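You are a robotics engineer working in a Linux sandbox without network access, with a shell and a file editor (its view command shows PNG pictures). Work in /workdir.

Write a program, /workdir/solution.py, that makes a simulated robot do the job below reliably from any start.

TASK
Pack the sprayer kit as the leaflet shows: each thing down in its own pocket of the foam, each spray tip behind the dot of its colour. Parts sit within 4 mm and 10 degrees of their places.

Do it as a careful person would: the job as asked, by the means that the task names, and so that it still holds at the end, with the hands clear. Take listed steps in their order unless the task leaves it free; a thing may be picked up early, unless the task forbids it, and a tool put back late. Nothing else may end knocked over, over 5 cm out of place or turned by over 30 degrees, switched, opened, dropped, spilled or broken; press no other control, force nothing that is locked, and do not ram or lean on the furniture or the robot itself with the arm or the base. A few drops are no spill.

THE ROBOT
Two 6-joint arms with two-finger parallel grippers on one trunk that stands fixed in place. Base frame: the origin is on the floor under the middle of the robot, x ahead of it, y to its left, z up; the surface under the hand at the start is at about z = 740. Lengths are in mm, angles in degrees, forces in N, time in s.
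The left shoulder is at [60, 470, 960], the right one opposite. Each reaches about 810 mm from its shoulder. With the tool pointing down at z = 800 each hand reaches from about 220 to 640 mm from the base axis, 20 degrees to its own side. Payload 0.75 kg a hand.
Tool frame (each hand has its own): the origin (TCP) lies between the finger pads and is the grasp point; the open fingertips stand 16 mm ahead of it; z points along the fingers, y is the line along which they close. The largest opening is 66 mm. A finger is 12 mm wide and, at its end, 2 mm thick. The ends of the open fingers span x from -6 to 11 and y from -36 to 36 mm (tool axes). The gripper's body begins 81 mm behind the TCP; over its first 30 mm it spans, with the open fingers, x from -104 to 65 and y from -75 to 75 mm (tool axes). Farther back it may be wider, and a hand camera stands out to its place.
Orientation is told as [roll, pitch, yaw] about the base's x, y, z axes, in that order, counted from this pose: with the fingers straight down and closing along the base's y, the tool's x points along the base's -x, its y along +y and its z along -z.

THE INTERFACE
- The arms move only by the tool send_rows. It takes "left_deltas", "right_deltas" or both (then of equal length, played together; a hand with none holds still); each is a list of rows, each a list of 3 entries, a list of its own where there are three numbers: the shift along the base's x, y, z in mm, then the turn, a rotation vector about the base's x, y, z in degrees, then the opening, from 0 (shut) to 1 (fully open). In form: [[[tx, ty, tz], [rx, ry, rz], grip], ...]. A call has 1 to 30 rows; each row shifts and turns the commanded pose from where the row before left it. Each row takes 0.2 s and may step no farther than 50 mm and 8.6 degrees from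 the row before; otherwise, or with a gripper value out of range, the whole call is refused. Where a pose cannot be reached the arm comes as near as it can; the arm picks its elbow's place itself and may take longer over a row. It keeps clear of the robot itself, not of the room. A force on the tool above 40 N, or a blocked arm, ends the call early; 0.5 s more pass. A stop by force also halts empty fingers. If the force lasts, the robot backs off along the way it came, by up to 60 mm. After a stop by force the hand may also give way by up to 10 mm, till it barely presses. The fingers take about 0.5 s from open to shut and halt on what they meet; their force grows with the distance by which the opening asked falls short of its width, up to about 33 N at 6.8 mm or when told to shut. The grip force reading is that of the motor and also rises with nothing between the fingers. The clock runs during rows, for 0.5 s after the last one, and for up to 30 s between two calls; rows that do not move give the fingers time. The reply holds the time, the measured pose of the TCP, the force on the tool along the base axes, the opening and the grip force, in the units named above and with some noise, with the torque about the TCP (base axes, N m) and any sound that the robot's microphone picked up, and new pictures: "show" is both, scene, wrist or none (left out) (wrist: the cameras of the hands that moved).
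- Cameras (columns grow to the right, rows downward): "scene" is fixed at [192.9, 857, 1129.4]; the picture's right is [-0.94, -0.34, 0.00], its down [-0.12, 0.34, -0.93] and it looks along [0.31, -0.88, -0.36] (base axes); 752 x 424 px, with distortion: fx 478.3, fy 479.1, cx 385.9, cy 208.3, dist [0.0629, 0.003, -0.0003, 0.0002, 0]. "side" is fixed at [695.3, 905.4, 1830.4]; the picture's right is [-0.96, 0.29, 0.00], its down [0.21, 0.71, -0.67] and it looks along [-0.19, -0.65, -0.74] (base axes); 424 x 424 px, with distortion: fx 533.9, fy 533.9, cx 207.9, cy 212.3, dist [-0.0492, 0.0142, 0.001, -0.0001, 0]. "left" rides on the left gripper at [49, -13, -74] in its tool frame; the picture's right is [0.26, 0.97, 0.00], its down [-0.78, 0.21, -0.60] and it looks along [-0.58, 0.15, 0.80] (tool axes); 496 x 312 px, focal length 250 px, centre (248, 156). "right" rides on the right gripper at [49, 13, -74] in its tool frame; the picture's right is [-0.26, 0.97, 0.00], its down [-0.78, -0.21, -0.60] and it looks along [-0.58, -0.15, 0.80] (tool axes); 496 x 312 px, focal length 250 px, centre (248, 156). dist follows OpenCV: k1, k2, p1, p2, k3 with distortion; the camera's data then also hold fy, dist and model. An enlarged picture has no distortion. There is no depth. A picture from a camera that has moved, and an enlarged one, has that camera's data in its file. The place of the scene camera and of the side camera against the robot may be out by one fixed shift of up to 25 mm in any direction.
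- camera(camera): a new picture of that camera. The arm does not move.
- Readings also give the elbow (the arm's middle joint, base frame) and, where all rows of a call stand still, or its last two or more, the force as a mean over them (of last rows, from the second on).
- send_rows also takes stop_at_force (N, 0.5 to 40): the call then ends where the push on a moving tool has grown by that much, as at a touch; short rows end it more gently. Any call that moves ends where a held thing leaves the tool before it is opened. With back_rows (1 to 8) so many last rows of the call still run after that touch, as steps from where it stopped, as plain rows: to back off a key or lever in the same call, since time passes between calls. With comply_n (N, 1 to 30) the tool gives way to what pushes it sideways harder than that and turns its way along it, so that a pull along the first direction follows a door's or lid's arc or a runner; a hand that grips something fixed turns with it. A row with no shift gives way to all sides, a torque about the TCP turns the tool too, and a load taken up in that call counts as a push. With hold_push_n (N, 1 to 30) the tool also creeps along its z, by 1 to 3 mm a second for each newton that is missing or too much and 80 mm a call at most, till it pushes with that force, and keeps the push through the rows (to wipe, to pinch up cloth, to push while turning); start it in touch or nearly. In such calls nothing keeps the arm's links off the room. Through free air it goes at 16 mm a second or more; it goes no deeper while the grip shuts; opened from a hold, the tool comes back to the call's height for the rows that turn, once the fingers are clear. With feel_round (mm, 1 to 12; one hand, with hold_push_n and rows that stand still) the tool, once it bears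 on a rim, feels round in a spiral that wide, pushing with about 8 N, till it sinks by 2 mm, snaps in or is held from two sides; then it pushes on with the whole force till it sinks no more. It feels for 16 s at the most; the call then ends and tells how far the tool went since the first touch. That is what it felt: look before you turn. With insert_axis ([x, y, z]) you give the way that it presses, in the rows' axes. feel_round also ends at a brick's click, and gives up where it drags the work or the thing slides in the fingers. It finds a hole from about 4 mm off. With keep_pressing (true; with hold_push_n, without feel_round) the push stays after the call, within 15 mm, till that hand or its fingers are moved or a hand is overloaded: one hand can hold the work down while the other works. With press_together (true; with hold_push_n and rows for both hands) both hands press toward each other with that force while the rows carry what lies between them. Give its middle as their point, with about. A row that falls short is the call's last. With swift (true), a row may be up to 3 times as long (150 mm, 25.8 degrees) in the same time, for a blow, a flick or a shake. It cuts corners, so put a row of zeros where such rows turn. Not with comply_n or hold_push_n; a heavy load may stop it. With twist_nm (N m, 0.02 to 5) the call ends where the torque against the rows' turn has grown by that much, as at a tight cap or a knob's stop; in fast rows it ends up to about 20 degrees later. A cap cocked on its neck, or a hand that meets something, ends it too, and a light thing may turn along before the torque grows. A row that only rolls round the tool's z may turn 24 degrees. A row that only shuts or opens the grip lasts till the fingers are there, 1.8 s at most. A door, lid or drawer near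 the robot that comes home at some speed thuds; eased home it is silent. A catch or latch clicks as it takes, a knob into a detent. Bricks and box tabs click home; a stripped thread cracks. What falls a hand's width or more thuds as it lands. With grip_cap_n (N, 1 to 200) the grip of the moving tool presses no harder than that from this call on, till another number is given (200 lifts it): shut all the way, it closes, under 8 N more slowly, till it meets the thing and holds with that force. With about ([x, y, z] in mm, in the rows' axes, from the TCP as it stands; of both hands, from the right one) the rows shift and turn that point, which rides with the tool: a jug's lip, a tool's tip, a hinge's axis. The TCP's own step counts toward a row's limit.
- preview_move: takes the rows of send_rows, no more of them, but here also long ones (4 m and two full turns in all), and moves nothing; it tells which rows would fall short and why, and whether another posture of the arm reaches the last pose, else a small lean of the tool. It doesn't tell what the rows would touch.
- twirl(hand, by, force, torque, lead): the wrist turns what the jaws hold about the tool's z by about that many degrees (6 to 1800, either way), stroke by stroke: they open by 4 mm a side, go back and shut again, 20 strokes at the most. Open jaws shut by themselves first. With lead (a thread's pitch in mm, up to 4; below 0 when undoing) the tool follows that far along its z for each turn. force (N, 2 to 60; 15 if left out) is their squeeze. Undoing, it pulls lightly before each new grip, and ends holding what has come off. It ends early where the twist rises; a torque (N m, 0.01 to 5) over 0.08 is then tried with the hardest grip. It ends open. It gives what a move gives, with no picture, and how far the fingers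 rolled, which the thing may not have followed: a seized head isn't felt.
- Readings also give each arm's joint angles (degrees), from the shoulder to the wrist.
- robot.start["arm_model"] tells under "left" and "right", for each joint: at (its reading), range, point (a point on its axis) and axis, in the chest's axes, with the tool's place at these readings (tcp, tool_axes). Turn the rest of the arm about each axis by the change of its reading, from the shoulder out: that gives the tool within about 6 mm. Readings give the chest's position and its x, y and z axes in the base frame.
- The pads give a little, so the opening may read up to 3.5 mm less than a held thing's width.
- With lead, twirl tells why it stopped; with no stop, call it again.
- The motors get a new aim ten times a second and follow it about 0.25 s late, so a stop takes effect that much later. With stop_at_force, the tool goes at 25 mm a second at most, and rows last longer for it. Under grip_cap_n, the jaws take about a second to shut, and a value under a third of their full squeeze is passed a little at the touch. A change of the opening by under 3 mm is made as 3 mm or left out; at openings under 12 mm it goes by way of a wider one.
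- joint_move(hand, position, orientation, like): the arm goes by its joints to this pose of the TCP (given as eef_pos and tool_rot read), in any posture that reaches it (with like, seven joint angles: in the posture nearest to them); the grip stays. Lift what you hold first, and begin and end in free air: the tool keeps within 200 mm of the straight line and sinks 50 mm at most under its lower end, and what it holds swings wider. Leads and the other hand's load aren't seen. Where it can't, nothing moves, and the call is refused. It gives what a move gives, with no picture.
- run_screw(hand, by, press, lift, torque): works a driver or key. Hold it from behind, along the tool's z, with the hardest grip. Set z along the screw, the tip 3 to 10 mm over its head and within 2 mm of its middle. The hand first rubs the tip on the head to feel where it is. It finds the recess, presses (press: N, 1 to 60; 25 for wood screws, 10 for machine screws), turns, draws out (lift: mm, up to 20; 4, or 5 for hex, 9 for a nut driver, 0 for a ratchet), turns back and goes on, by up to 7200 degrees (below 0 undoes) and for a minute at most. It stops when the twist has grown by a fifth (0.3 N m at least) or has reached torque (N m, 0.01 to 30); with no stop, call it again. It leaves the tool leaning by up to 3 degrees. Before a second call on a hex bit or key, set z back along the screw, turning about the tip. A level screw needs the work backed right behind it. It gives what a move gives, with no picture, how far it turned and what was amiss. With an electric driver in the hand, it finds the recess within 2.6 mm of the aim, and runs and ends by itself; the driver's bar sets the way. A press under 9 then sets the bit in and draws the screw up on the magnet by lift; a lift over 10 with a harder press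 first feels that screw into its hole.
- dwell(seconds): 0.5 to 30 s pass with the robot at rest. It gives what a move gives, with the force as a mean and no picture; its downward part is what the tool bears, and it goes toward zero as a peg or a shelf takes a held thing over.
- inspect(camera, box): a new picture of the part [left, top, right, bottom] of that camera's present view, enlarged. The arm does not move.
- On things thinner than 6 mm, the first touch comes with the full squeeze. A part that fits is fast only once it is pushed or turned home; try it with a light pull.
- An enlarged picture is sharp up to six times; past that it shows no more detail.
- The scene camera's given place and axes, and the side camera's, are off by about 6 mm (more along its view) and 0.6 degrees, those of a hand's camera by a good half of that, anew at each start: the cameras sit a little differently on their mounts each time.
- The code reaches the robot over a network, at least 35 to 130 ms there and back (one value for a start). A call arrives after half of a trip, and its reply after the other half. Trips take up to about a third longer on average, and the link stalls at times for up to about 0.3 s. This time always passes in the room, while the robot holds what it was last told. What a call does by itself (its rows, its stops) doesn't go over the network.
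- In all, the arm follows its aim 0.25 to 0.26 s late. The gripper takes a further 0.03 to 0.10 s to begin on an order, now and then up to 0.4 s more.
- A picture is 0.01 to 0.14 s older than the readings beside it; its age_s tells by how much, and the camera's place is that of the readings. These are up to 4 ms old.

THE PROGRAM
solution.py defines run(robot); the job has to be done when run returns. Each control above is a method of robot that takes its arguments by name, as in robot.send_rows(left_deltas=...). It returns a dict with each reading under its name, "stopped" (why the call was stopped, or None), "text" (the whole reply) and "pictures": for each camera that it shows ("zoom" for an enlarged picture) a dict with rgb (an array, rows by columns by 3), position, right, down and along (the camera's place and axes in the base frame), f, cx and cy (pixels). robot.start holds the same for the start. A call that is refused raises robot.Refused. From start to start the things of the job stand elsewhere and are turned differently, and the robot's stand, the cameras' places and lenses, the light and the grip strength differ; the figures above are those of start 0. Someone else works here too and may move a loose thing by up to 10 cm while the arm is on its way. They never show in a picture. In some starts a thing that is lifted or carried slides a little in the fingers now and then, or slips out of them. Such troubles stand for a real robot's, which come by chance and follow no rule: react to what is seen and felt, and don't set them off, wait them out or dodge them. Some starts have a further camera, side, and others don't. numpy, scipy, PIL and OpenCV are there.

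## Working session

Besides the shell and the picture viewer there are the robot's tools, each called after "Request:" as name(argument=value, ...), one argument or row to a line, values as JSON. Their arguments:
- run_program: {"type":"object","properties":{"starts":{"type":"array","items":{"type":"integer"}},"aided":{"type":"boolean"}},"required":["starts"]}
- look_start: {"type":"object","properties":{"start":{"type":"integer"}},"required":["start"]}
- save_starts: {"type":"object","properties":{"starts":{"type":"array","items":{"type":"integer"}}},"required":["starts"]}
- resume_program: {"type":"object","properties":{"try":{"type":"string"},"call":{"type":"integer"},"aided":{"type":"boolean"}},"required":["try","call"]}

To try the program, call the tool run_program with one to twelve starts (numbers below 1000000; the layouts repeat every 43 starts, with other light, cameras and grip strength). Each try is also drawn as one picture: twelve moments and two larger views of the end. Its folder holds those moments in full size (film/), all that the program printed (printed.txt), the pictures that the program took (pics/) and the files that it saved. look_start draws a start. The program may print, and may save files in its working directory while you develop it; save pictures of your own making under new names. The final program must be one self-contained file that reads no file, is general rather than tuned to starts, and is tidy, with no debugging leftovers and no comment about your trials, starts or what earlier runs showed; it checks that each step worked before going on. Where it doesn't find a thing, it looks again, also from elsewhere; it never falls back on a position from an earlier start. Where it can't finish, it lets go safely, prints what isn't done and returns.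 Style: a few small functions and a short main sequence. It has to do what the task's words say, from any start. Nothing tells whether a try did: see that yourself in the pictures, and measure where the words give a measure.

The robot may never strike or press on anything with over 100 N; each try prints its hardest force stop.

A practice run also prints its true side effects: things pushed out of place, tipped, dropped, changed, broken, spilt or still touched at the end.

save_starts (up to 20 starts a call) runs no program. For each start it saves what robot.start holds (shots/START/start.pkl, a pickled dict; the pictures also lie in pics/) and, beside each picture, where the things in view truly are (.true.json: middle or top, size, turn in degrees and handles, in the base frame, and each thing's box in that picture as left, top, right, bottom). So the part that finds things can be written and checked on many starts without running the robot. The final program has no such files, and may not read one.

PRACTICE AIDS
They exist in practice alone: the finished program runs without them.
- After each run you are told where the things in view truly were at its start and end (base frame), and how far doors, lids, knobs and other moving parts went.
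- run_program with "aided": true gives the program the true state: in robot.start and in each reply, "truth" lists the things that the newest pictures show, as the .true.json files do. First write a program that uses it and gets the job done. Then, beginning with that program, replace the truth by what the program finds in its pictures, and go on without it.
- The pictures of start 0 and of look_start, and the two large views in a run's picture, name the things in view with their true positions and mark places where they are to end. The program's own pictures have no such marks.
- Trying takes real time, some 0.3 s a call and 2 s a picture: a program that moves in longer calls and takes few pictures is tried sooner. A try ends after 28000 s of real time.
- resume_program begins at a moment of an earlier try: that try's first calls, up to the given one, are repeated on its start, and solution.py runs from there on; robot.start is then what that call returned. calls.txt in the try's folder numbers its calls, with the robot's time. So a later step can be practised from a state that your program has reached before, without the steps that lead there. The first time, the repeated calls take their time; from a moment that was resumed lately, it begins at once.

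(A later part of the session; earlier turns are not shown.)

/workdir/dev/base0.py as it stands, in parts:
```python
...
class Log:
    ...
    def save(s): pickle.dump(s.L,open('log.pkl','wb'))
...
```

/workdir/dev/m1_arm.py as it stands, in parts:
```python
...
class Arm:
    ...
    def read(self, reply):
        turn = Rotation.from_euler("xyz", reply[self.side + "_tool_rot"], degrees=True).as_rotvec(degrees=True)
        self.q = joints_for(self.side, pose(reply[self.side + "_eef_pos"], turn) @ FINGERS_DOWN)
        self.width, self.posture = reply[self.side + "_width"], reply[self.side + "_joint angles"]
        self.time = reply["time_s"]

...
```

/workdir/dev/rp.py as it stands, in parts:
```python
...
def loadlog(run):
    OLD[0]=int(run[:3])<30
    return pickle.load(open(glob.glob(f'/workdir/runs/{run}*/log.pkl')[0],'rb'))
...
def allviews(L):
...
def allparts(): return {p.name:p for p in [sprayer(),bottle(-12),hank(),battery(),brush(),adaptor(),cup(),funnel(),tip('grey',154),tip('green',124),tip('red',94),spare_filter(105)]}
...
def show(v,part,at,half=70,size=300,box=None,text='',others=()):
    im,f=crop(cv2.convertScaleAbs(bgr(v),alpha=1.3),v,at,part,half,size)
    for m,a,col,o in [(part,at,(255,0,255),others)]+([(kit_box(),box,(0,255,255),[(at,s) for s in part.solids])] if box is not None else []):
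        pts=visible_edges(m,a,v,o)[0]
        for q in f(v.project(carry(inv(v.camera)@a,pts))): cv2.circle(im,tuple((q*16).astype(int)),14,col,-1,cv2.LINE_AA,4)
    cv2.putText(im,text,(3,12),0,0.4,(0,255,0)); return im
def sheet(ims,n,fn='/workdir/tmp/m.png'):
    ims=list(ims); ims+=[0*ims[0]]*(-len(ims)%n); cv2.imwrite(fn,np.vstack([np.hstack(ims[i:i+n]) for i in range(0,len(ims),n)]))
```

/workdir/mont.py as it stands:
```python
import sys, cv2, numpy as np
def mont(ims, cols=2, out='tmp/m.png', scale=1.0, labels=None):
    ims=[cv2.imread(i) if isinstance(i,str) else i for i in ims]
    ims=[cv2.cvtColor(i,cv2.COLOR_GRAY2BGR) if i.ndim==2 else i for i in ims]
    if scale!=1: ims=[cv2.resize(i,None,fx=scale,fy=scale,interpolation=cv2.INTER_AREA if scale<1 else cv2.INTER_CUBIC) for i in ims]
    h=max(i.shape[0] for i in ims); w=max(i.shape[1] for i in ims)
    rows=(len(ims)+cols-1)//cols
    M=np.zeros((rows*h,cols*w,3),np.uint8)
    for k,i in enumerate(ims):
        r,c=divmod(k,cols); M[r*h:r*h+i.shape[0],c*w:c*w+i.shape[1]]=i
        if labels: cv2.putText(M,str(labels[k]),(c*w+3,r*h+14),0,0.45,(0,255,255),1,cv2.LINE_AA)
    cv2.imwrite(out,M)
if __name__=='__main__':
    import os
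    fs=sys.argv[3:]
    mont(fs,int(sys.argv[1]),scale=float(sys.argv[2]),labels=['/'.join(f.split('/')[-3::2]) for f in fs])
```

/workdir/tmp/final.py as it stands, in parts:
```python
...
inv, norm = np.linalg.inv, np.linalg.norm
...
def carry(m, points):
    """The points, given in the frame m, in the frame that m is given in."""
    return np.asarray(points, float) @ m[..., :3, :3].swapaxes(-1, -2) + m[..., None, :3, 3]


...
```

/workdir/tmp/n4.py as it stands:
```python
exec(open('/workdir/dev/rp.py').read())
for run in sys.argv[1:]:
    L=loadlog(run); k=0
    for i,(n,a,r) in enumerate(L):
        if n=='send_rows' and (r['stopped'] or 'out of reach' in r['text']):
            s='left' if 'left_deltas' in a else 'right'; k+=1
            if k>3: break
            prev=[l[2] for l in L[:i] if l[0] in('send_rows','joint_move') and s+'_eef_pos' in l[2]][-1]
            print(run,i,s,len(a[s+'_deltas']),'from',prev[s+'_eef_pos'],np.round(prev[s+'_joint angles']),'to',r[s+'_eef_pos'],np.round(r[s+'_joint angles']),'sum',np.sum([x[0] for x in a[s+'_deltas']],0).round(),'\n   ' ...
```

Request:
run_program(
  starts=[231,230,274,273],
)

```text
start 231: the program ran to its end; ended at 2385 s after 1365 calls; force stops 1, the hardest at 40 N; side effects: none; picture: runs/039_start231/film.png
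truly, at the start (base frame, mm): kit box middle [619.0, -82.0, 772.0], turned -87.0 degrees; cordless sprayer middle [661.0, 301.0, 764.0], turned -103.0 degrees; refill bottle middle [616.0, 245.0, 762.0], turned -117.0 degrees; refill bottle middle [418.0, 65.0, 762.0], turned -169.0 degrees; cleaning brush middle [443.0, 195.0, 748.0], turned -117.0 degrees; spare battery middle [507.0, -368.0, 757.0], turned 101.0 degrees; banded cable hank middle [510.0, 232.0, 749.0], turned 99.0 degrees; small funnel middle [576.0, -421.0, 762.0], turned -86.0 degrees; dosing cup middle [588.0, -531.0, 761.0], turned -135.0 degrees; charging adaptor middle [672.0, -469.0, 761.0], turned 93.0 degrees; spray tip middle [587.0, -366.0, 755.0], turned -1.0 degrees; spray tip middle [641.0, -517.0, 755.0], turned -88.0 degrees; spray tip middle [589.0, -299.0, 755.0], turned 62.0 degrees; spare filter middle [691.0, -366.0, 756.0], turned 40.0 degrees; spare filter middle [411.0, -457.0, 756.0], turned -8.0 degrees
truly, at the end (base frame, mm): kit box middle [612.0, -78.0, 772.0], turned -87.0 degrees; cordless sprayer middle [632.0, -28.0, 777.0], turned -87.0 degrees; refill bottle middle [588.0, -130.0, 777.0], turned -87.0 degrees; refill bottle middle [584.0, -69.0, 777.0], turned -87.0 degrees; cleaning brush middle [502.0, 25.0, 778.0], turned -87.0 degrees; spare battery middle [509.0, -77.0, 777.0], turned -87.0 degrees; banded cable hank middle [515.0, -170.0, 778.0], turned -87.0 degrees; small funnel middle [708.0, -197.0, 780.0], turned -102.0 degrees; dosing cup middle [648.0, -179.0, 778.0], turned -92.0 degrees; charging adaptor middle [649.0, -225.0, 778.0], turned 93.0 degrees; spray tip middle [598.0, -173.0, 780.0], turned 144.0 degrees; spray tip middle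 [600.0, -202.0, 780.0], turned -151.0 degrees; spray tip middle [602.0, -233.0, 780.0], turned -64.0 degrees; spare filter middle [555.0, -187.0, 780.0], turned 102.0 degrees; spare filter middle [559.0, -226.0, 780.0], turned 163.0 degrees; kitting board middle [478.0, -410.0, 746.0], turned -90.0 degrees
the bottle is not where it was
the right arm was stopped: stopped in row 4 (right hand): the force on the tool passed its limit at 40 N (the readings are from after the stop); the commanded pose is now the measured one
the funnel does not go into its pocket
the funnel does not go into its pocket
the funnel does not go into its pocket
the funnel does not go into its pocket
Done: each part was seen to lie in its pocket.
cpu 273 s, 1366 calls

start 230: the program ran to its end; ended at 2580 s after 1426 calls; force stops 0; side effects: none; picture: runs/039_start230/film.png
truly, at the start (base frame, mm): kit box middle [547.0, 33.0, 772.0], turned 89.0 degrees; cordless sprayer middle [609.0, 362.0, 764.0], turned -84.0 degrees; refill bottle middle [580.0, 279.0, 762.0], turned -115.0 degrees; refill bottle middle [378.0, 315.0, 762.0], turned -16.0 degrees; cleaning brush middle [451.0, 426.0, 748.0], turned 51.0 degrees; spare battery middle [657.0, -450.0, 749.0], turned -152.0 degrees; banded cable hank middle [456.0, 287.0, 749.0], turned 75.0 degrees; small funnel middle [686.0, -241.0, 762.0], turned 59.0 degrees; dosing cup middle [572.0, -426.0, 761.0], turned -165.0 degrees; charging adaptor middle [613.0, -207.0, 761.0], turned 138.0 degrees; spray tip middle [628.0, -321.0, 755.0], turned -105.0 degrees; spray tip middle [624.0, -381.0, 755.0], turned -119.0 degrees; spray tip middle [554.0, -281.0, 755.0], turned -138.0 degrees; spare filter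 middle [437.0, -178.0, 749.0], turned -6.0 degrees; spare filter middle [680.0, -337.0, 756.0], turned -174.0 degrees; kitting board middle [440.0, -315.0, 746.0], turned -96.0 degrees
truly, at the end (base frame, mm): kit box middle [548.0, 34.0, 772.0], turned 90.0 degrees; cordless sprayer middle [524.0, -17.0, 777.0], turned 90.0 degrees; refill bottle middle [576.0, 84.0, 777.0], turned 90.0 degrees; refill bottle middle [575.0, 23.0, 777.0], turned 90.0 degrees; cleaning brush middle [649.0, -77.0, 778.0], turned 89.0 degrees; spare battery middle [650.0, 27.0, 777.0], turned 90.0 degrees; banded cable hank middle [650.0, 120.0, 778.0], turned 90.0 degrees; small funnel middle [461.0, 159.0, 780.0], turned 74.0 degrees; dosing cup middle [518.0, 137.0, 778.0], turned 161.0 degrees; charging adaptor middle [520.0, 183.0, 778.0], turned 90.0 degrees; spray tip middle [566.0, 128.0, 780.0], turned -136.0 degrees; spray tip middle [566.0, 159.0, 780.0], turned 27.0 degrees; spray tip middle [566.0, 189.0, 780.0], turned 179.0 degrees; spare filter middle [610.0, 180.0, 780.0], turned 70.0 degrees; spare filter middle [610.0, 140.0, 780.0], turned 110.0 degrees; kitting board middle [440.0, -315.0, 746.0], turned -96.0 degrees
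the funnel needs a second look
Done: each part was seen to lie in its pocket.
cpu 310 s, 1427 calls

start 274: the program ran to its end; ended at 2764 s after 1716 calls; force stops 0; side effects: none; picture: runs/039_start274/film.png
truly, at the start (base frame, mm): kit box middle [619.0, -82.0, 772.0], turned -87.0 degrees; cordless sprayer middle [661.0, 301.0, 764.0], turned -103.0 degrees; refill bottle middle [616.0, 245.0, 762.0], turned -117.0 degrees; refill bottle middle [418.0, 65.0, 762.0], turned -169.0 degrees; cleaning brush middle [443.0, 195.0, 748.0], turned -117.0 degrees; spare battery middle [507.0, -368.0, 757.0], turned 101.0 degrees; banded cable hank middle [510.0, 232.0, 749.0], turned 99.0 degrees; small funnel middle [576.0, -421.0, 762.0], turned -86.0 degrees; dosing cup middle [588.0, -531.0, 761.0], turned -135.0 degrees; charging adaptor middle [672.0, -469.0, 761.0], turned 93.0 degrees; spray tip middle [587.0, -366.0, 755.0], turned -1.0 degrees; spray tip middle [641.0, -517.0, 755.0], turned -88.0 degrees; spray tip middle [589.0, -299.0, 755.0], turned 62.0 degrees; spare filter middle [691.0, -366.0, 756.0], turned 40.0 degrees; spare filter middle [411.0, -457.0, 756.0], turned -8.0 degrees; kitting board middle [478.0, -410.0, 746.0], turned -90.0 degrees
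truly, at the end (base frame, mm): kit box middle [617.0, -84.0, 772.0], turned -87.0 degrees; cordless sprayer middle [637.0, -32.0, 777.0], turned -87.0 degrees; refill bottle middle [591.0, -136.0, 777.0], turned -87.0 degrees; refill bottle middle [588.0, -74.0, 777.0], turned -86.0 degrees; cleaning brush middle [509.0, 20.0, 778.0], turned -88.0 degrees; spare battery middle [514.0, -82.0, 777.0], turned -87.0 degrees; banded cable hank middle [518.0, -175.0, 778.0], turned -87.0 degrees; small funnel middle [710.0, -204.0, 780.0], turned 174.0 degrees; dosing cup middle [651.0, -185.0, 778.0], turned -76.0 degrees; charging adaptor middle [652.0, -232.0, 778.0], turned 93.0 degrees; spray tip middle [603.0, -180.0, 780.0], turned -1.0 degrees; spray tip middle [605.0, -210.0, 780.0], turned -38.0 degrees; spray tip middle [606.0, -240.0, 780.0], turned 80.0 degrees; spare filter middle [562.0, -233.0, 780.0], turned -8.0 degrees; spare filter middle [560.0, -193.0, 780.0], turned 138.0 degrees; kitting board middle [478.0, -410.0, 746.0], turned -90.0 degrees
the sprayer does not go into its pocket
the cable hank does not go into its pocket
the right arm cannot reach that far
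the right arm cannot reach that far
the right arm cannot reach that far
the right arm cannot reach that far
the right arm cannot reach that far
the right arm cannot reach that far
the right arm cannot reach that far
the right arm cannot reach that far
Done: each part was seen to lie in its pocket.
cpu 225 s, 1717 calls

start 273: the program ran to its end; ended at 6319 s after 3105 calls; force stops 1, the hardest at 40 N; side effects: none; picture: runs/039_start273/film.png
truly, at the start (base frame, mm): kit box middle [547.0, 33.0, 772.0], turned 89.0 degrees; cordless sprayer middle [609.0, 362.0, 764.0], turned -84.0 degrees; refill bottle middle [580.0, 279.0, 762.0], turned -115.0 degrees; refill bottle middle [378.0, 315.0, 762.0], turned -16.0 degrees; cleaning brush middle [451.0, 426.0, 748.0], turned 51.0 degrees; spare battery middle [657.0, -450.0, 749.0], turned -152.0 degrees; banded cable hank middle [456.0, 287.0, 749.0], turned 75.0 degrees; small funnel middle [686.0, -241.0, 762.0], turned 59.0 degrees; dosing cup middle [572.0, -426.0, 761.0], turned -165.0 degrees; charging adaptor middle [613.0, -207.0, 761.0], turned 138.0 degrees; spray tip middle [628.0, -321.0, 755.0], turned -105.0 degrees; spray tip middle [624.0, -381.0, 755.0], turned -119.0 degrees; spray tip middle [554.0, -281.0, 755.0], turned -138.0 degrees; spare filter middle [437.0, -178.0, 749.0], turned -6.0 degrees; spare filter middle [680.0, -337.0, 756.0], turned -174.0 degrees; kitting board middle [440.0, -315.0, 746.0], turned -96.0 degrees
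truly, at the end (base frame, mm): kit box middle [546.0, 32.0, 772.0], turned 90.0 degrees; cordless sprayer middle [523.0, -19.0, 777.0], turned 90.0 degrees; refill bottle middle [575.0, 82.0, 777.0], turned 90.0 degrees; refill bottle middle [575.0, 19.0, 777.0], turned 90.0 degrees; cleaning brush middle [647.0, -79.0, 778.0], turned 90.0 degrees; spare battery middle [648.0, 23.0, 777.0], turned 90.0 degrees; banded cable hank middle [649.0, 117.0, 778.0], turned 90.0 degrees; small funnel middle [460.0, 158.0, 780.0], turned 111.0 degrees; dosing cup middle [516.0, 135.0, 778.0], turned 172.0 degrees; charging adaptor middle [519.0, 180.0, 778.0], turned -89.0 degrees; spray tip middle [564.0, 126.0, 780.0], turned 21.0 degrees; spray tip middle [446.0, 120.0, 792.0], turned -123.0 degrees; spray tip middle [565.0, 187.0, 780.0], turned 47.0 degrees; spare filter middle [609.0, 177.0, 780.0], turned -3.0 degrees; spare filter middle [609.0, 137.0, 780.0], turned -4.0 degrees; kitting board middle [439.0, -316.0, 746.0], turned -95.0 degrees
the right arm was stopped: stopped in row 6 (right hand): the held thing left the tool; the commanded pose is now the measured one
the brush does not go into its pocket
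the brush does not go into its pocket
the brush does not go into its pocket
the brush does not go into its pocket
the brush does not go into its pocket
the brush does not go into its pocket
the right arm was stopped: it cannot get there
the right arm was stopped: stopped in row 12 (right hand): the force on the tool passed its limit at 40 N (the readings are from after the stop); the commanded pose is now the measured one
the green tip does not lie as expected
the green tip is not to be seen
the green tip is not to be seen
the green tip is not to be seen
the green tip is not to be seen
the green tip is not to be seen
the green tip is not to be seen
the green tip is not to be seen
the red tip does not lie as expected
the filter does not lie as expected
something is in the way of the left hand
something is in the way of the right hand
the filter does not lie as expected
the green tip is not to be seen
the green tip is not to be seen
the green tip is not to be seen
the green tip is not to be seen
the green tip is not to be seen
the green tip is not to be seen
the green tip is not to be seen
the green tip does not go into its pocket
the green tip does not go into its pocket
Not done: not known to lie in its pocket: green tip
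cpu 1672 s, 3106 calls
```

```bash
cd /workdir && cat tmp/s1.txt; python3 tmp/n4.py 039_start273 039_start231 | cut -c1-260; grep -v "^  close\|^  held\|^     (\|^  box \|^  grip\|^  rivals" runs/039_start273/say.txt | cut -c1-150 | sed -n 17,135p
```

```text
038_start216 5 -6 0 [471. -32.] -90  cpu 10
036_start20 -5 0 1 [ 457. -106.] -1  cpu 14
037_start222 -4 -2 0 [445. -12.] -94  cpu 10
036_start21 7 -5 1 [639. -65.] 91 spray:DRAG[-120.    0.] l6/38 @37,3 r9/7  hank:LANE[  0. 160.](inf)ASIDE brush 0/340 DRAG[  0. 160.] l17/35  batte:r10/50 @59,0 l76/35  brush:DRAG[  -0. -160.] l2/20 @37,0 r14/40  cpu 59
038_start232 -1 -2 1 [ 444. -106.] 99 batte:r44/23  cpu 16
038_start230 -6 -4 0 [491.  -4.] 89 hank:DRAG[-35.  20.] l6/30  batte:r0/0 @0,0 r71/35  cpu 39
036_start24 1 -6 1 [ 494. -101.] 97 hank:DRAG[-35.  20.] l12/35  cpu 17
038_start231 1 8 0 [631.   2.] -86 spray:DRAG[-20.  35.] l17/38  bottl:DRAG[20. 35.] l6/40  bottl:DRAG[-40.   0.] l18/40  adapt:DRAG[-20. -35.] r18/40  cpu 18
036_start25 4 -4 1 [473. -76.] -176  cpu 11
038_start226 7 -4 1 [581. -30.] 87 spray:DRAG[-35. -20.] LANE[-40.   0.](343)ASIDE battery 526/866 l13/38 @37,3 r20/37  bottl:DRAG[-35.  20.] l9/35  hank:DRAG[-69.  40.] l9/25  batte:r67/30  cpu 66
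037_start217 4 2 1 [ 435. -110.] 93 batte:r30/16  cpu 19
036_start23 0 0 0 [434. -23.] 5 bottl:l32/20  adapt:DRAG[-20. -35.] r3/30 @0,0 r10/40  cpu 31
038_start227 3 -1 1 [430. -47.] 83 hank:l70/40  tip:r27/35  cpu 14
038_start225 2 5 0 [439.  23.] -89  cpu 8
037_start218 3 5 1 [438. -27.] 95 filte:r58/45  cpu 24
037_start219 0 -7 1 [ 486. -101.] -178 batte:r34/25  brush:DRAG[-40.  69.] l3/25  cpu 12
037_start220 1 6 0 [489. -19.] -89 hank:l37/30  cpu 9
037_start223 4 -7 0 [432. -55.] 81 hank:l0/0 @0,0 r26/35  filte:r37/50  cpu 12
037_start215 3 5 1 [578.  -9.] 87 spray:DRAG[-80.   0.] l4/28 @37,3 r13/32  hank:DRAG[-35.  20.] l11/35  batte:r82/30  cpu 34
038_start224 0 2 1 [437.  18.] 91 hank:l33/15  batte:r0/0 @0,0 r68/35  brush:DRAG[-40.  69.] l5/45 @0,90 l10/55  cpu 68
038_start229 2 1 1 [ 436. -113.] 88  cpu 17
038_start233 4 4 1 [ 435. -111.] 89 batte:(123)ASIDE red tip 0/43 r68/31  cpu 19
036_start22 1 8 1 [502. -24.] -9 adapt:DRAG[-80.   0.] r26/40  cpu 22
038_start228 -6 -6 1 [480. -67.] 89 hank:LANE[-69.  40.](inf)ASIDE filter 0/43 DRAG[-69.  40.] l6/20  cpu 26
037_start221 6 -7 1 [515. -60.] 94 hank:DRAG[-35.  20.] l17/35  batte:r70/35  tip:r25/30  cpu 26
038_start234 5 5 1 [550.  75.] 92 hank:DRAG[-35.  20.] l9/35  batte:r19/13 @0,0 l76/37  brush:DRAG[-69.  40.] l12/35  cpu 42
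039_start273 444 right 9 from [647.2, -439.8, 757.8] [ -4.  48.   0.  85.  55.  25. -86.] to [646.3, -439.8, 817.3] [ -4.  40.   0.  85.  42.  30. -71.] sum [-4. -1. 90.] 
    time_s: 744.9 left_eef_pos: [269.7, 416.0, 1098.1] left_tool_rot: [-4.3, 0.8, 0.1] left_ft_force: [0.7, -1.6, -0.2] left_torque: [0.08, 0.03, 0.02] left_width: 65.8 left_grasp_force: 0.0 left_joint angles: [10.4, -26.6, 0.0, 108.4, 4.4, 98.1, 11.1] left_el
039_start273 1281 right 9 from [582.4, -145.7, 880.2] [28. 58.  0. 31. 12. 83. 84.] to [571.4, -73.1, 865.9] [ 31.  70.   0.  14.  24.  84. 118.] sum [ -9.  77. -14.] 
    time_s: 1737.2 left_eef_pos: [267.7, 417.8, 1097.7] left_tool_rot: [-3.7, 0.6, 0.1] left_ft_force: [0.2, 0.1, 0.0] left_torque: [0.0, 0.01, 0.02] left_width: 65.8 left_grasp_force: 0.0 left_joint angles: [10.6, -27.1, 0.0, 108.9, 3.8, 98.1, 11.2] left_elbo
039_start273 1282 right 12 from [571.4, -73.1, 865.9] [ 31.  70.   0.  14.  24.  84. 118.] to [562.2, -66.8, 852.1] [ 31.  62.   0.  34.  29.  72. 110.] sum [-5.  6. 12.] 
    time_s: 1740.4 left_eef_pos: [267.7, 417.8, 1097.7] left_tool_rot: [-3.7, 0.6, 0.1] left_ft_force: [-0.5, 0.2, 0.8] left_torque: [0.01, 0.01, 0.0] left_width: 65.8 left_grasp_force: 0.1 left_joint angles: [10.6, -27.1, 0.0, 108.9, 3.8, 98.1, 11.2] left_elb
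039_start231 153 right 4 from [437.1, 45.5, 797.5] [ 47.  62.   0.  43.  26.  62. 114.] to [436.6, 46.0, 797.8] [ 47.  62.   0.  43.  26.  62. 114.] sum [ 0. -2. -4.] 
    time_s: 423.6 left_eef_pos: [278.1, 419.1, 1092.1] left_tool_rot: [-2.8, -0.9, -0.3] left_ft_force: [0.7, -1.6, 0.1] left_torque: [0.12, -0.1, 0.05] left_width: 65.9 left_grasp_force: 0.1 left_joint angles: [10.8, -26.2, 0.0, 109.3, 2.6, 95.5, 10.7] left_e
sprayer left cost 2 total 342 lean 3 ('stop', array([501.4, 527.3, 737.2]), 3) 
drag [-34.6  20.    0. ] left cost 2 [ 61.6 132.5  65.3]
sprayer left cost 2 total 56 lean 3 ('stop', array([622.2, 423.6, 737.2]), 3) 
  check sprayer q 0.88 n 895 [4.6 0.  0.2 0.3 0.1 0.2 0.4]
sprayer left cost 14 total 14 lean 37  
  tries 1 spare 0.3
  check sprayer q 0.92 n 733 [ 0.2  1.3  0.9  0.1  0.1 -0.3  0.1]
bottle left cost 4 total 4 lean 35  
  tries 1 spare 0.0
  check bottle q 1.00 n 266 [ 0.9  0.2  0.1  0.  -0.3  0.1  0. ]
bottle left cost 19 total 19 lean 10  
  tries 1 spare 0.0
  check bottle q 0.99 n 277 [ 0.8 -0.4 -0.3 -1.   0.2 -1.1  0.1]
cable hank left cost 1024 total inf lean 45  
drag [-40.   0.   0.] left cost 0 [ -0.  132.5  64.5]
cable hank left cost 5 total 5 lean 25  
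  tries 1 spare 2.5
  check cable hank q 0.93 n 230 [-0.8 -1.  -0.9 -1.3  0.2  0.1  0.2]
battery right cost 14 total 135 lean 40 ('stop', array([422., 156., 777.]), 0) 
TROUBLE the right arm was stopped: stopped in row 6 (right hand): the held thing left the tool; the commanded pose is now the measured one 
  find battery 0.86 (array([ 657.7, -446. ,  750. ]), 14) [0.86, 0.81, 0.57, 0.56, 0.54, 0.53]
  check battery q 0.93 n 330 [-0.3  0.1 -1.   5.4  3.2  0.7  0.2]
battery right cost 7 total 136 lean 40 ('stop', array([494. ,  52. , 799.5]), 0) 
  check battery q 0.98 n 347 [ 0.1  2.7 -1.2 -2.3 -1.5  2.6 -0.1]
  check battery q 0.97 n 570 [-0.3  3.  -1.1 -0.5  0.8  2.3  0.2]
battery left cost 67 total 67 lean 34  
  tries 1 spare 5.0
  check battery q 0.99 n 146 [ 1.2 -0.6  1.1  1.   2.9 -0.1 -0.3]
brush left cost 1 total 76 lean 15 ('stop', array([486. ,  78. , 799.3]), 0) 
  check brush q 0.81 n 369 [ 0.9 -2.  -0.  -0.2  1.6 -0.5 -0.2]
  check brush q 0.84 n 633 [ 1.2 -2.2 -0.3 -0.8 -0.9 -0.4 -0. ]
brush right cost 12 total 12 lean 40  
  tries 99
TROUBLE the brush does not go into its pocket 
  tries 4 spare 3.1
  check brush q 0.89 n 296 [ 0.6  1.9  4.7  3.6  3.2 -0.6 -0.4]
  check brush q 0.91 n 461 [ 1.1  2.2  2.7  3.6 -6.1 -1.2  0.4]
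brush right cost 15 total 15 lean 44  
  tries 99
TROUBLE the brush does not go into its pocket 
  check brush q 0.95 n 424 [ 1.8  2.   0.5  0.  -0.3  1.   0.1]
brush right cost 11 total 11 lean 40  
  tries 99
TROUBLE the brush does not go into its pocket 
  tries 99
TROUBLE the brush does not go into its pocket 
  check brush q 0.93 n 403 [ 1.2 -0.4 -0.  -0.1  0.7 -0.4  0.3]
brush right cost 10 total 10 lean 40  
  tries 99
TROUBLE the brush does not go into its pocket 
  tries 99
TROUBLE the brush does not go into its pocket 
  check brush q 0.96 n 429 [ 0.7 -1.5 -0.4 -0.1  1.8 -0.6  0.3]
brush right cost 13 total 13 lean 35  
TROUBLE the right arm was stopped: it cannot get there 
TROUBLE the right arm was stopped: stopped in row 12 (right hand): the force on the tool passed its limit at 40 N (the readings are from after the sto
  tries 21 spare 3.0
adaptor right cost 5 total 64 lean 35 ('stop', array([372., 148., 777.]), 0) 
  check adaptor q 1.00 n 66 [ 1.3  0.9  0.1  0.2 -2.1 -0.5  0.4]
  check adaptor q 1.00 n 110 [ 0.5  0.5  0.3 -0.7  0.2 -0.4  0.3]
adaptor left cost 4 total 4 lean 19  
  tries 1 spare 0.0
  check adaptor q 1.00 n 66 [ 1.  -0.8  0.2 -0.3  0.1 -0.   0.3]
cup right cost 5 total 63 lean 40 ('stop', array([400., 146., 777.]), 0) 
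  check cup q 0.94 n 521 [-0.4  0.2  0.5 -0.2  0.1  1.6 -0. ]
  check cup q 0.86 n 846 [-0.4  0.1  0.9 -0.5 -0.2  0.3  0. ]
cup left cost 3 total 3 lean 25  
  tries 1 spare 0.1
  check cup q 0.90 n 390 [-0.8  0.4  0.7 -0.2  0.2  0.3 -0. ]
funnel right cost 15 total 15 lean 50  
  tries 1 spare 5.0
  check funnel q 0.88 n 83 [ 0.6  0.6  0.8 -0.1  0.3 -0.1 -0.1]
grey tip right cost 3 total 61 lean 35 ('stop', array([456.,  74., 777.]), 0) 
  check grey tip q 0.99 n 332 [-2.9 -0.7  0.5 -0.3  0.1 -0.1  0.2]
  check grey tip q 0.88 n 523 [-3.  -0.6  1.3 -0.5  0.3  0.2  0.2]
grey tip left cost 3 total 3 lean 25  
  tries 1 spare 1.5
  check grey tip q 0.97 n 289 [ 1.1 -0.2  0.9  0.3 -0.2  0.1  0.2]
green tip right cost 3 total 60 lean 25 ('stop', array([444.,  20., 777.]), 0) 
  check green tip q 0.56 n 224 [ 17.9  17.9  -2.5 -47.   -2.7   0.4   0.5]
  check green tip q 0.54 n 304 [ -8.7  14.5  -7.1 -38.7  11.7  -0.9  -0.1]
TROUBLE the green tip does not lie as expected 
  find green tip 0.08 (array([437.2,  25.9, 787.8]), 96) [0.08, 0.07, 0.07, 0.07, 0.06, 0.06]
  find green tip 0.10 (array([434.9,  25.2, 789.4]), 102) [0.1, 0.09, 0.08, 0.08, 0.07, 0.07]
TROUBLE the green tip is not to be seen 
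  find green tip 0.11 (array([433.7,  19. , 790. ]), 92) [0.11, 0.11, 0.09, 0.08, 0.08, 0.07]
  find green tip 0.15 (array([437.1,  24.1, 784.8]), 91) [0.15, 0.12, 0.1, 0.09, 0.09, 0.09]
TROUBLE the green tip is not to be seen 
  find green tip 0.13 (array([434.9,  26.5, 785.2]), 26) [0.13, 0.13, 0.13, 0.12, 0.11, 0.11]
  find green tip 0.13 (array([440.4,  23.3, 788.4]), 94) [0.13, 0.13, 0.12, 0.11, 0.1, 0.1]
TROUBLE the green tip is not to be seen 
  find green tip 0.09 (array([437.8,  24.2, 786.5]), 94) [0.09, 0.09, 0.08, 0.08, 0.07, 0.06]
  find green tip 0.15 (array([437.6,  20.7, 781.9]), 108) [0.15, 0.14, 0.1, 0.1, 0.09, 0.09]
TROUBLE the green tip is not to be seen 
  find green tip 0.13 (array([434.1,  18.1, 788.5]), 92) [0.13, 0.11, 0.1, 0.1, 0.09, 0.09]
  find green tip 0.15 (array([437. ,  23.5, 783.4]), 91) [0.15, 0.15, 0.13, 0.11, 0.09, 0.09]
TROUBLE the green tip is not to be seen 
  find green tip 0.10 (array([433.9,  18.1, 789.9]), 92) [0.1, 0.1, 0.09, 0.09, 0.08, 0.07]
  find green tip 0.17 (array([438. ,  23.5, 785.7]), 86) [0.17, 0.13, 0.11, 0.11, 0.1, 0.08]
TROUBLE the green tip is not to be seen 
  find green tip 0.11 (array([434.2,  24.8, 786. ]), 28) [0.11, 0.11, 0.1, 0.1, 0.1, 0.09]
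  find green tip 0.17 (array([436.9,  25.1, 786.8]), 87) [0.17, 0.16, 0.11, 0.09, 0.09, 0.08]
TROUBLE the green tip is not to be seen 
red tip right cost 1 total 59 lean 20 ('stop', array([444.,  16., 777.]), 0) 
  check red tip q 0.64 n 250 [-11.2  -2.2   5.5  13.2 -11.8  -0.6  -0.1]
  check red tip q 0.63 n 304 [ -1.3  27.5 -10.1 -28.3 -13.8   2.1   0.7]
TROUBLE the red tip does not lie as expected 
  find red tip 0.61 (array([432.9,  10. , 794.3]), 35) [0.61, 0.6, 0.56, 0.56, 0.46, 0.28]
  check red tip q 0.81 n 328 [-0.3  0.1  2.5 -0.4 -0.2  0.6 -0. ]
  check red tip q 0.89 n 508 [-0.2 -0.2  0.3  1.   0.  -0.2  0. ]
red tip left cost 20 total 20 lean 14  
  tries 1 spare 1.0
  check red tip q 0.97 n 289 [ 0.  -0.4  1.  -0.6  0.1 -0.1  0.1]
filter right cost 2 total 59 lean 25 ('stop', array([436.,  28., 777.]), 0) 
  check filter q 0.56 n 252 [  5.2  -5.8   2.2 -27.1   8.   -1.5   0.7]
  check filter q 0.55 n 184 [ 6.1 -8.3 -7.5 -4.4 -9.9 -0.4  0.7]
TROUBLE the filter does not lie as expected 
  find filter 0.42 (array([439.2,  15.7, 786.1]), 89) [0.42, 0.42, 0.19, 0.19, 0.14, 0.13]
  check filter q 0.81 n 309 [-0.9 -0.4  1.7 -0.6 -2.8  0.4  0.3]
```

```bash
cd /workdir && sed -n '/^def pockets/,/^def /p;/^def kit_box/,/^def /p' dev/m3_kit.py; cat > tmp/c1.py <<'E'
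exec(open('/workdir/dev/rp.py').read())
L=loadlog('039_start273'); b,V=allviews(L); P=allparts()
ims=[]; k=0
for i,l in enumerate(L):
    if l[0]=='note' and l[1]=='check' and l[2][0] in('green tip','red tip'):
        k+=1
        if k in(1,3):
            b.box.pose=l[2][5]; print(carry(inv(b.box.pose),[l[2][1][:3,3]]))
            for v in [v for v in V if v.i<i][-4:]: ims.append(show(v,P[l[2][0]],l[2][1],70,330,box=b.box.pose))
sheet(ims,4)
E
python3 tmp/c1.py
```

```text
def pockets():
    """The pockets' outlines in the box's frame: x runs to the right as the leaflet shows it, y to the sprayer."""
    outlines = [[(-163.1, 49.1), (-144.3, 49.1), (-144.3, -70.3), (-50.5, -70.3), (-50.5, 49.1), (-6.3, 49.1),
                 (-6.3, 37.2), (26.3, 37.2), (26.3, 49.1), (63.4, 49.1), (63.4, 116.9), (-163.1, 116.9)]]
    outlines += [[(x - 23, -78), (x + 23, -78), (x + 23, 4), (x + 15.3, 4), (x + 15.3, 22.4), (x - 15.3, 22.4),
                  (x - 15.3, 4), (x - 23, 4)] for x in (-12, 50)]
    slots = [(-110, -103, 46, 7), (-8, -103, 33.5, 10), (85, -103, 35, 13), (148, 28, 14, 21)]
    holes = [(125, 88, 25.95), (102, 30, 19.45), (105, -62, 9.82), (145, -62, 9.82)] + [(x, -18, 9.82) for x in TIPS_X]
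    return ([np.c_[outline, np.full(len(outline), FOAM)] for outline in outlines]
            + [rectangle(x - a, x + a, y - b, y + b, FOAM) for x, y, a, b in slots]
            + [ring(r, FOAM, x, y) for x, y, r in holes])


def kit_box():
def kit_box():
    walls = [block(-179, -176, -134, 134, 0, RIM), block(176, 179, -134, 134, 0, RIM),
             block(-179, 179, -134, -131, 0, RIM), block(-179, 179, 131, 134, 0, RIM)]
    solids = [Solid("foam", block(-176, 176, -131, 131, 0, FOAM))] + [Solid("light", wall) for wall in walls]
    outlines = pockets() + [rectangle(-176, 176, -130.9, 130.9, height) for height in (FOAM, RIM)]
    spots = [(x, y, 0) for x in range(-150, 151, 30) for y in (-132.5, 132.5)]
    spots += [(x, y, 90) for y in range(-105, 106, 30) for x in (-177.5, 177.5)]
    grips = [grip for x, y, yaw in spots for grip in pinches((x, y, RIM - 8), 3, 8, (yaw, yaw + 180), steepest=30)]
    return Thing("box", solids, grips, [Mark("dark", outline) for outline in outlines], spacing=4)


def board():
[[-38.13  30.46  37.  ]]
[[-34.96  30.26  37.  ]]
```

View /workdir/tmp/m.png

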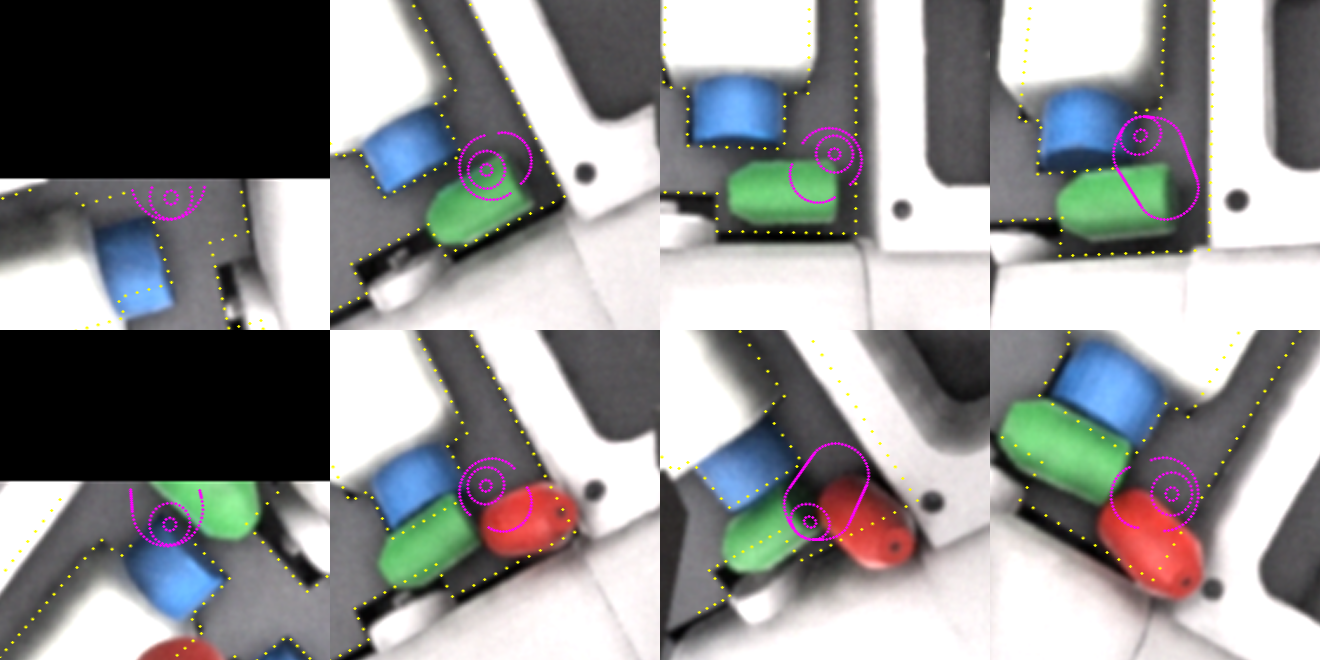

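```bash
cd /workdir && f=runs/039_start273/say.txt; n=$(grep -n "^green tip right" $f | head -1 | cut -d: -f1); sed -n "$n,$((n+8))p" $f | cut -c1-260; n=$(grep -n "^brush right" $f | head -1 | cut -d: -f1); sed -n "$n,$((n+30))p" $f | cut -c1-300
```

```text
green tip right cost 3 total 60 lean 25 ('stop', array([444.,  20., 777.]), 0) 
  close q 0.96 n 145 [ 0.8 -0.4 -0.3 -0.6 -0.5 -0.5 -0.1]
  close q 0.94 n 142 [ 0.1 -0.3 -0.1 -0.4  0.2  0.7 -0. ]
  grip 16.6/17.9 q 0.95 n 100 [ 0.2 -0.6  0.  -0.1  0.  -0.9 -0. ] [ 0.4 -0.5  0.7]
  held q 0.97 n 103 | q 0.97 n 103 [-0.2  0.1  0.4 -0.2  0.1 -0.  -0.1] True
  held q 0.42 n 44 | q 0.91 n 98 [ 1.2  0.4  1.6  1.1 -1.5 -0.8 -0.1] True
  box  q 0.81 n 222 [-0.5  0.4 -0.1 -0.  -0.1  0.1 -0. ]
     (5.7 -1.2 -17.8)(6.8 -1.4 -15.6)(6.8 -1.3 -15.5)(6.5 -2.0 -14.4)(6.4 -3.0 -12.2) [ 3.2  0.4 -0.4] [ 0.6 -2.1 -1.9]
  box  q 0.66 n 235 [-2.7 -0.2 -0.   0.   0.1  0.5 -0.2]
brush right cost 12 total 12 lean 40  
  close q 0.86 n 128 [-0.1 -0.   0.4  0.4 -0.1  0.1 -0.5]
  close q 0.92 n 138 [ 0.1 -0.2  0.1 -0.1 -0.4  0.3 -0.4]
  grip 10.8/12.2 q 0.92 n 78 [ 0.3  0.3 -0.  -0.  -0.1 -0.2 -0.7] [-1.3  0.2  0.3]
  held q 0.98 n 83 | q 0.99 n 83 [-3.5 -0.1  1.9  1.3  5.1  1.9 -0.1] True
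  held q 0.90 n 77 | q 1.00 n 84 [-2.7 -0.1  1.7  0.5  3.2  1.   0.1] True
  box  q 0.84 n 102 [ 0.6 -0.1 -0.  -0.1  0.   0.1  0.1]
  held q 0.89 n 76 | q 0.99 n 83 [-2.9 -0.2  1.8  0.4  3.8  1.2  0.1] True
  box  q 0.77 n 59 [-0.1  0.5 -0.1 -0.   0.   0.2  0.2]
     (-2.9 -1.6 -19.7)(-5.4 -2.7 -22.4)(-4.5 -1.8 -17.9)(-1.1 0.2 -9.1)(-0.9 0.2 -7.6)(-1.4 -0.1 -7.7)(-1.3 -0.2 -7.2)(0.8 0.5 -3.0)(0.9 0.5 -2.6)(0.7 0.3 -2.6)(0.5 0.1 -2.6)(-0.0 -0.1 -1.8) [-0.2 -0.2 -1.8] [-0.4  1.6 -0. ]
  held q 0.91 n 78 | q 0.99 n 89 [-2.9 -0.2  1.8  0.2  3.4  0.9  0.2] True
  box  q 0.80 n 70 [-0.2  0.1 -0.2 -0.1  0.2 -0.1  0. ]
     (-4.5 -2.5 -21.9)(-6.8 -3.3 -23.7)(-5.4 -2.0 -18.0)(-0.4 1.0 -6.9)(-0.5 0.7 -6.3)(-0.9 0.6 -6.6)(-1.3 -0.3 -6.6)(-1.0 -0.0 -5.2)(-1.1 -0.1 -4.7)(0.2 0.4 -2.3)(0.6 -0.2 -2.3)(0.1 -0.7 -2.4)(-0.2 -0.9 -2.5) [-0.4 -1.  -2.5] [-0.8  2.4  0.3]
  held q 0.90 n 77 | q 1.00 n 84 [-3.  -0.2  1.8  0.3  3.9  1.1  0.2] True
  box  q 0.80 n 71 [ 0.2  0.3 -0.1 -0.2  0.2 -0.1  0.1]
     (-5.4 -2.7 -26.1)(-8.0 -4.1 -30.0)(-3.9 -1.7 -19.1)(-1.6 -0.1 -12.1)(0.1 0.8 -8.0)(0.1 0.7 -8.0)(-0.1 0.6 -8.2)(-0.1 -0.1 -8.3) [-1.  -0.4 -9. ] [-0.8  1.6  0.1]
  tries 99
  held q 0.92 n 79 | q 0.93 n 83 [-1.7  0.   2.2  0.1  1.4  0.2 -0.3] True
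TROUBLE the brush does not go into its pocket 
  held q 0.84 n 72 | q 0.98 n 85 [-3.9 -0.3  2.7 -0.3  4.   0.6  0.1] True
  box  q 0.82 n 99 [ 0.4  0.1 -0.  -0.1  0.1  0.1  0.1]
  held q 0.86 n 74 | q 0.99 n 88 [-3.8 -0.2  2.8  0.3  3.6  1.1  0.2] True
  box  q 0.76 n 61 [-0.1  0.2 -0.  -0.  -0.   0.   0.1]
     (-4.6 -2.0 -23.1)(-6.2 -2.8 -22.3)(-4.4 -1.5 -16.4)(-1.9 -0.0 -9.1)(-1.0 0.4 -7.7)(-0.8 0.4 -6.5)(-1.3 0.2 -6.1)(-1.2 0.2 -4.6)(-0.7 0.0 -2.9)(-0.7 -0.2 -2.7)(-0.8 -0.3 -2.7)(-0.8 0.1 -1.2)(-0.9 0.1 -1.2)(-1.0 -0.0 -1.2) [-1.1 -0.3 -1. ] [-1.2  1.9  1.2]
  held q 0.95 n 82 | q 0.98 n 84 [-3.6 -0.   2.5  1.1  4.8  1.3  0.1] True
  tries 4 spare 3.1
  box  q 0.97 n 196 [ 0.3 -0.  -0.  -0.1  0.  -0.2  0.1]
  box  q 0.87 n 649 [ 0.   0.4  0.  -0.2 -0.1  0.2  0.1]
  box  q 0.88 n 297 [ 0.   0.3 -0.  -0.1  0.1 -0.2  0. ]
  rivals [26. 29.]
  check brush q 0.89 n 296 [ 0.6  1.9  4.7  3.6  3.2 -0.6 -0.4]
```

```bash
cd /workdir && for r in 274 231; do echo == $r; grep -v "^  close\|^  held\|^     (\|^  box \|^  grip\|^  rivals\|^  find\|^  check\|tries 1 " runs/039_start$r/say.txt | cut -c1-130 | head -48; done
```

```text
== 274
24 rms 0.73 box [621.2 -77. ] -86.12450247848705
sprayer left cost 11442 total inf lean 13  
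bottle right cost 6 total 57 lean 30 ('stop', array([ 452.1, -574. ,  740. ]), 0) aside
sprayer left cost 11442 total inf lean 13  
drag [-69.3  40.    0. ] left cost 2 [ -94.4 -132.5   65.5]
sprayer left cost 52 total 52 lean 33  
  tries 99
TROUBLE the sprayer does not go into its pocket 
  tries 5 spare 0.0
bottle right cost 7 total 7 lean 25  
bottle left cost 9 total 67 lean 35 ('stop', array([478.1, -96.1, 777. ]), 0) 
bottle right cost 3 total 3 lean 24  
cable hank left cost 1 total 62 lean 15 ('stop', array([452.,  18., 777.]), 0) 
cable hank right cost 7 total 7 lean 27  
  tries 99
TROUBLE the cable hank does not go into its pocket 
  tries 5 spare 1.7
cable hank right cost 10 total 10 lean 4  
  tries 6 spare 1.2
cable hank right cost 11 total 11 lean 11  
  tries 8 spare 2.1
cable hank right cost 10 total 10 lean 9  
  tries 11 spare 2.5
battery right cost 10 total 10 lean 25  
brush left cost 3 total 3 lean 25  
brush left cost 3 total 3 lean 29  
  tries 3 spare 3.3
brush left cost 4 total 4 lean 19  
  tries 6 spare 2.0
brush left cost 3 total 3 lean 29  
  tries 8 spare 1.8
adaptor right cost 12 total 12 lean 35  
cup right cost 3 total 3 lean 25  
TROUBLE the right arm cannot reach that far 
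TROUBLE the right arm cannot reach that far 
TROUBLE the right arm cannot reach that far 
TROUBLE the right arm cannot reach that far 
TROUBLE the right arm cannot reach that far 
TROUBLE the right arm cannot reach that far 
TROUBLE the right arm cannot reach that far 
TROUBLE the right arm cannot reach that far 
funnel right cost 4 total 4 lean 30  
grey tip right cost 3 total 3 lean 25  
green tip right cost 3 total 3 lean 25  
red tip right cost 3 total 3 lean 25  
filter right cost 3 total 3 lean 25  
filter right cost 3 total 3 lean 30  
cup right cost 3 total 3 lean 25  
== 231
24 rms 0.61 box [621.2 -77.7] -86.16372861831526
sprayer left cost 11442 total inf lean 13  
bottle right cost 10 total 56 lean 30 ('stop', array([ 477.9, -588. ,  740. ]), 0) aside
TROUBLE the bottle is not where it was 
bottle right cost 284 total 329 lean 26 ('stop', array([ 445.9, -554. ,  740. ]), 0) aside
TROUBLE the right arm was stopped: stopped in row 4 (right hand): the force on the tool passed its limit at 40 N (the readings are
bottle left cost 5 total 345 lean 20 ('stop', array([492. , 361.9, 740. ]), 0) aside
sprayer left cost 11442 total inf lean 13  
drag [-69.3  40.    0. ] left cost 2 [ -94.4 -132.5   65.5]
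sprayer left cost 52 total 52 lean 33  
bottle left cost 1 total 59 lean 20 ('stop', array([452. ,  18.1, 777. ]), 0) 
bottle right cost 3 total 3 lean 30  
bottle left cost 0 total 340 lean 10 ('stop', array([546.1, 424. , 740. ]), 0) 
drag [ 69.3 -40.    0. ] left cost 2 [ -94.4 -132.5   65.5]
bottle left cost 0 total 43 lean 10 ('stop', array([426. ,  86.1, 740. ]), 0) 
bottle right cost 3 total 3 lean 30  
cable hank left cost 0 total 45 lean 10 ('stop', array([416.,   8., 740.]), 0) 
cable hank right cost 5 total 5 lean 15  
battery right cost 9 total 9 lean 20  
brush left cost 3 total 3 lean 30  
adaptor right cost 14 total 14 lean 35  
cup right cost 4 total 4 lean 35  
funnel right cost 6 total 6 lean 40  
  tries 99
TROUBLE the funnel does not go into its pocket 
funnel right cost 6 total 6 lean 40  
  tries 99
TROUBLE the funnel does not go into its pocket 
funnel right cost 6 total 6 lean 40  
  tries 99
TROUBLE the funnel does not go into its pocket 
  tries 99
TROUBLE the funnel does not go into its pocket 
funnel right cost 7 total 7 lean 40  
  tries 13 spare 0.0
grey tip right cost 3 total 3 lean 30  
green tip right cost 3 total 3 lean 25  
red tip right cost 3 total 3 lean 25  
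filter right cost 3 total 3 lean 25  
filter right cost 3 total 3 lean 25  
```

```bash
cd /workdir && cat dev/log.py; cat > tmp/d1.py <<'E'
exec(open('/workdir/dev/rp.py').read())
import re
rows=[]
for f in sorted(glob.glob('runs/03[4-9]*/log.pkl')):
    r=f.split('/')[1]; L=loadlog(r); seq=[]
    for n,a,rep in L[1:]+[('note',0,0)]:
        if n=='send_rows':
            s='left' if 'left_deltas' in a else 'right'; d=a[s+'_deltas']
            if len(d)==1 and -2.3<d[0][0][2]<-1.7: seq.append((*rep[s+'_eef_pos'],*rep[s+'_joint angles'])); continue
        if len(seq)>4:
            A=np.array(seq); dz=np.diff(A[:,2]); lat=norm(A[:,:2]-A[-1,:2],axis=1)
            rows.append((A[-1,6],A[-1,4],A[-1,8],-dz.min(),lat.max(),lat[len(lat)//2:].max()))
        seq=[]
A=np.array(rows); np.save('tmp/low.npy',A)
for lo,hi in zip([20,36,40,45,50,55,60,70,80,100],[36,40,45,50,55,60,70,80,100,170]):
    m=(A[:,0]>=lo)&(A[:,0]<hi)
    if m.any(): print(lo,hi,m.sum(),'jump',np.percentile(A[m,3],[50,90]),'lat',np.percentile(A[m,4],[50,90]),'late lat',np.percentile(A[m,5],[50,90]))
E
python3 tmp/d1.py
```

```text
# ---- development only
import pickle as _pk, time as _tm, traceback as _tb
_L = []
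def note(tag, *x): _L.append(("note", tag, x))
def say(*a):
    with open("say.txt", "a") as f: print(*a, file=f)
def _pack(r):
    r = dict(r)
    if r.get("pictures"): r["pictures"] = {k: {**p, "rgb": cv2.imencode(".png", p["rgb"])[1]} for k, p in r["pictures"].items()}
    return r
class _Log:
    def __init__(s, robot): s.r = robot; s.start = robot.start; s.Refused = robot.Refused; _L.append(("start", {}, _pack(robot.start)))
    def __getattr__(s, n):
        def f(**k):
            r = getattr(s.r, n)(**k); _L.append((n, k, _pack(r))); return r
        return f
_run = run
def run(robot):
    np.set_printoptions(precision=1, suppress=True, linewidth=170); t = _tm.process_time()
    try: _run(_Log(robot))
    except Exception: print(_tb.format_exc())
    finally:
        if type(robot).__name__ != "Replay": _pk.dump(_L, open("log.pkl", "wb"))
        print("cpu %.0f s, %d calls" % (_tm.process_time() - t, sum(l[0] != "note" for l in _L)))
20 36 1 jump [4.6 4.6] lat [1.46 1.46] late lat [1.43 1.43]
36 40 7 jump [4.1  5.88] lat [2.64 2.9 ] late lat [1.39 2.05]
40 45 22 jump [4.15 6.46] lat [2.71 3.6 ] late lat [1.8  2.48]
45 50 58 jump [4.1  6.59] lat [2.64 5.2 ] late lat [1.5 2.3]
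50 55 56 jump [3.45 4.75] lat [2.64 4.31] late lat [1.49 2.51]
55 60 69 jump [3.5  4.84] lat [2.69 4.24] late lat [1.39 3.07]
60 70 170 jump [3.4 4.5] lat [2.28 4.01] late lat [1.3  2.96]
70 80 100 jump [3.3  4.82] lat [2.25 3.77] late lat [1.21 2.49]
80 100 216 jump [3.  3.9] lat [2.15 3.67] late lat [1.05 2.45]
100 170 126 jump [2.8 3.5] lat [1.75 3.35] late lat [0.86 1.82]
```

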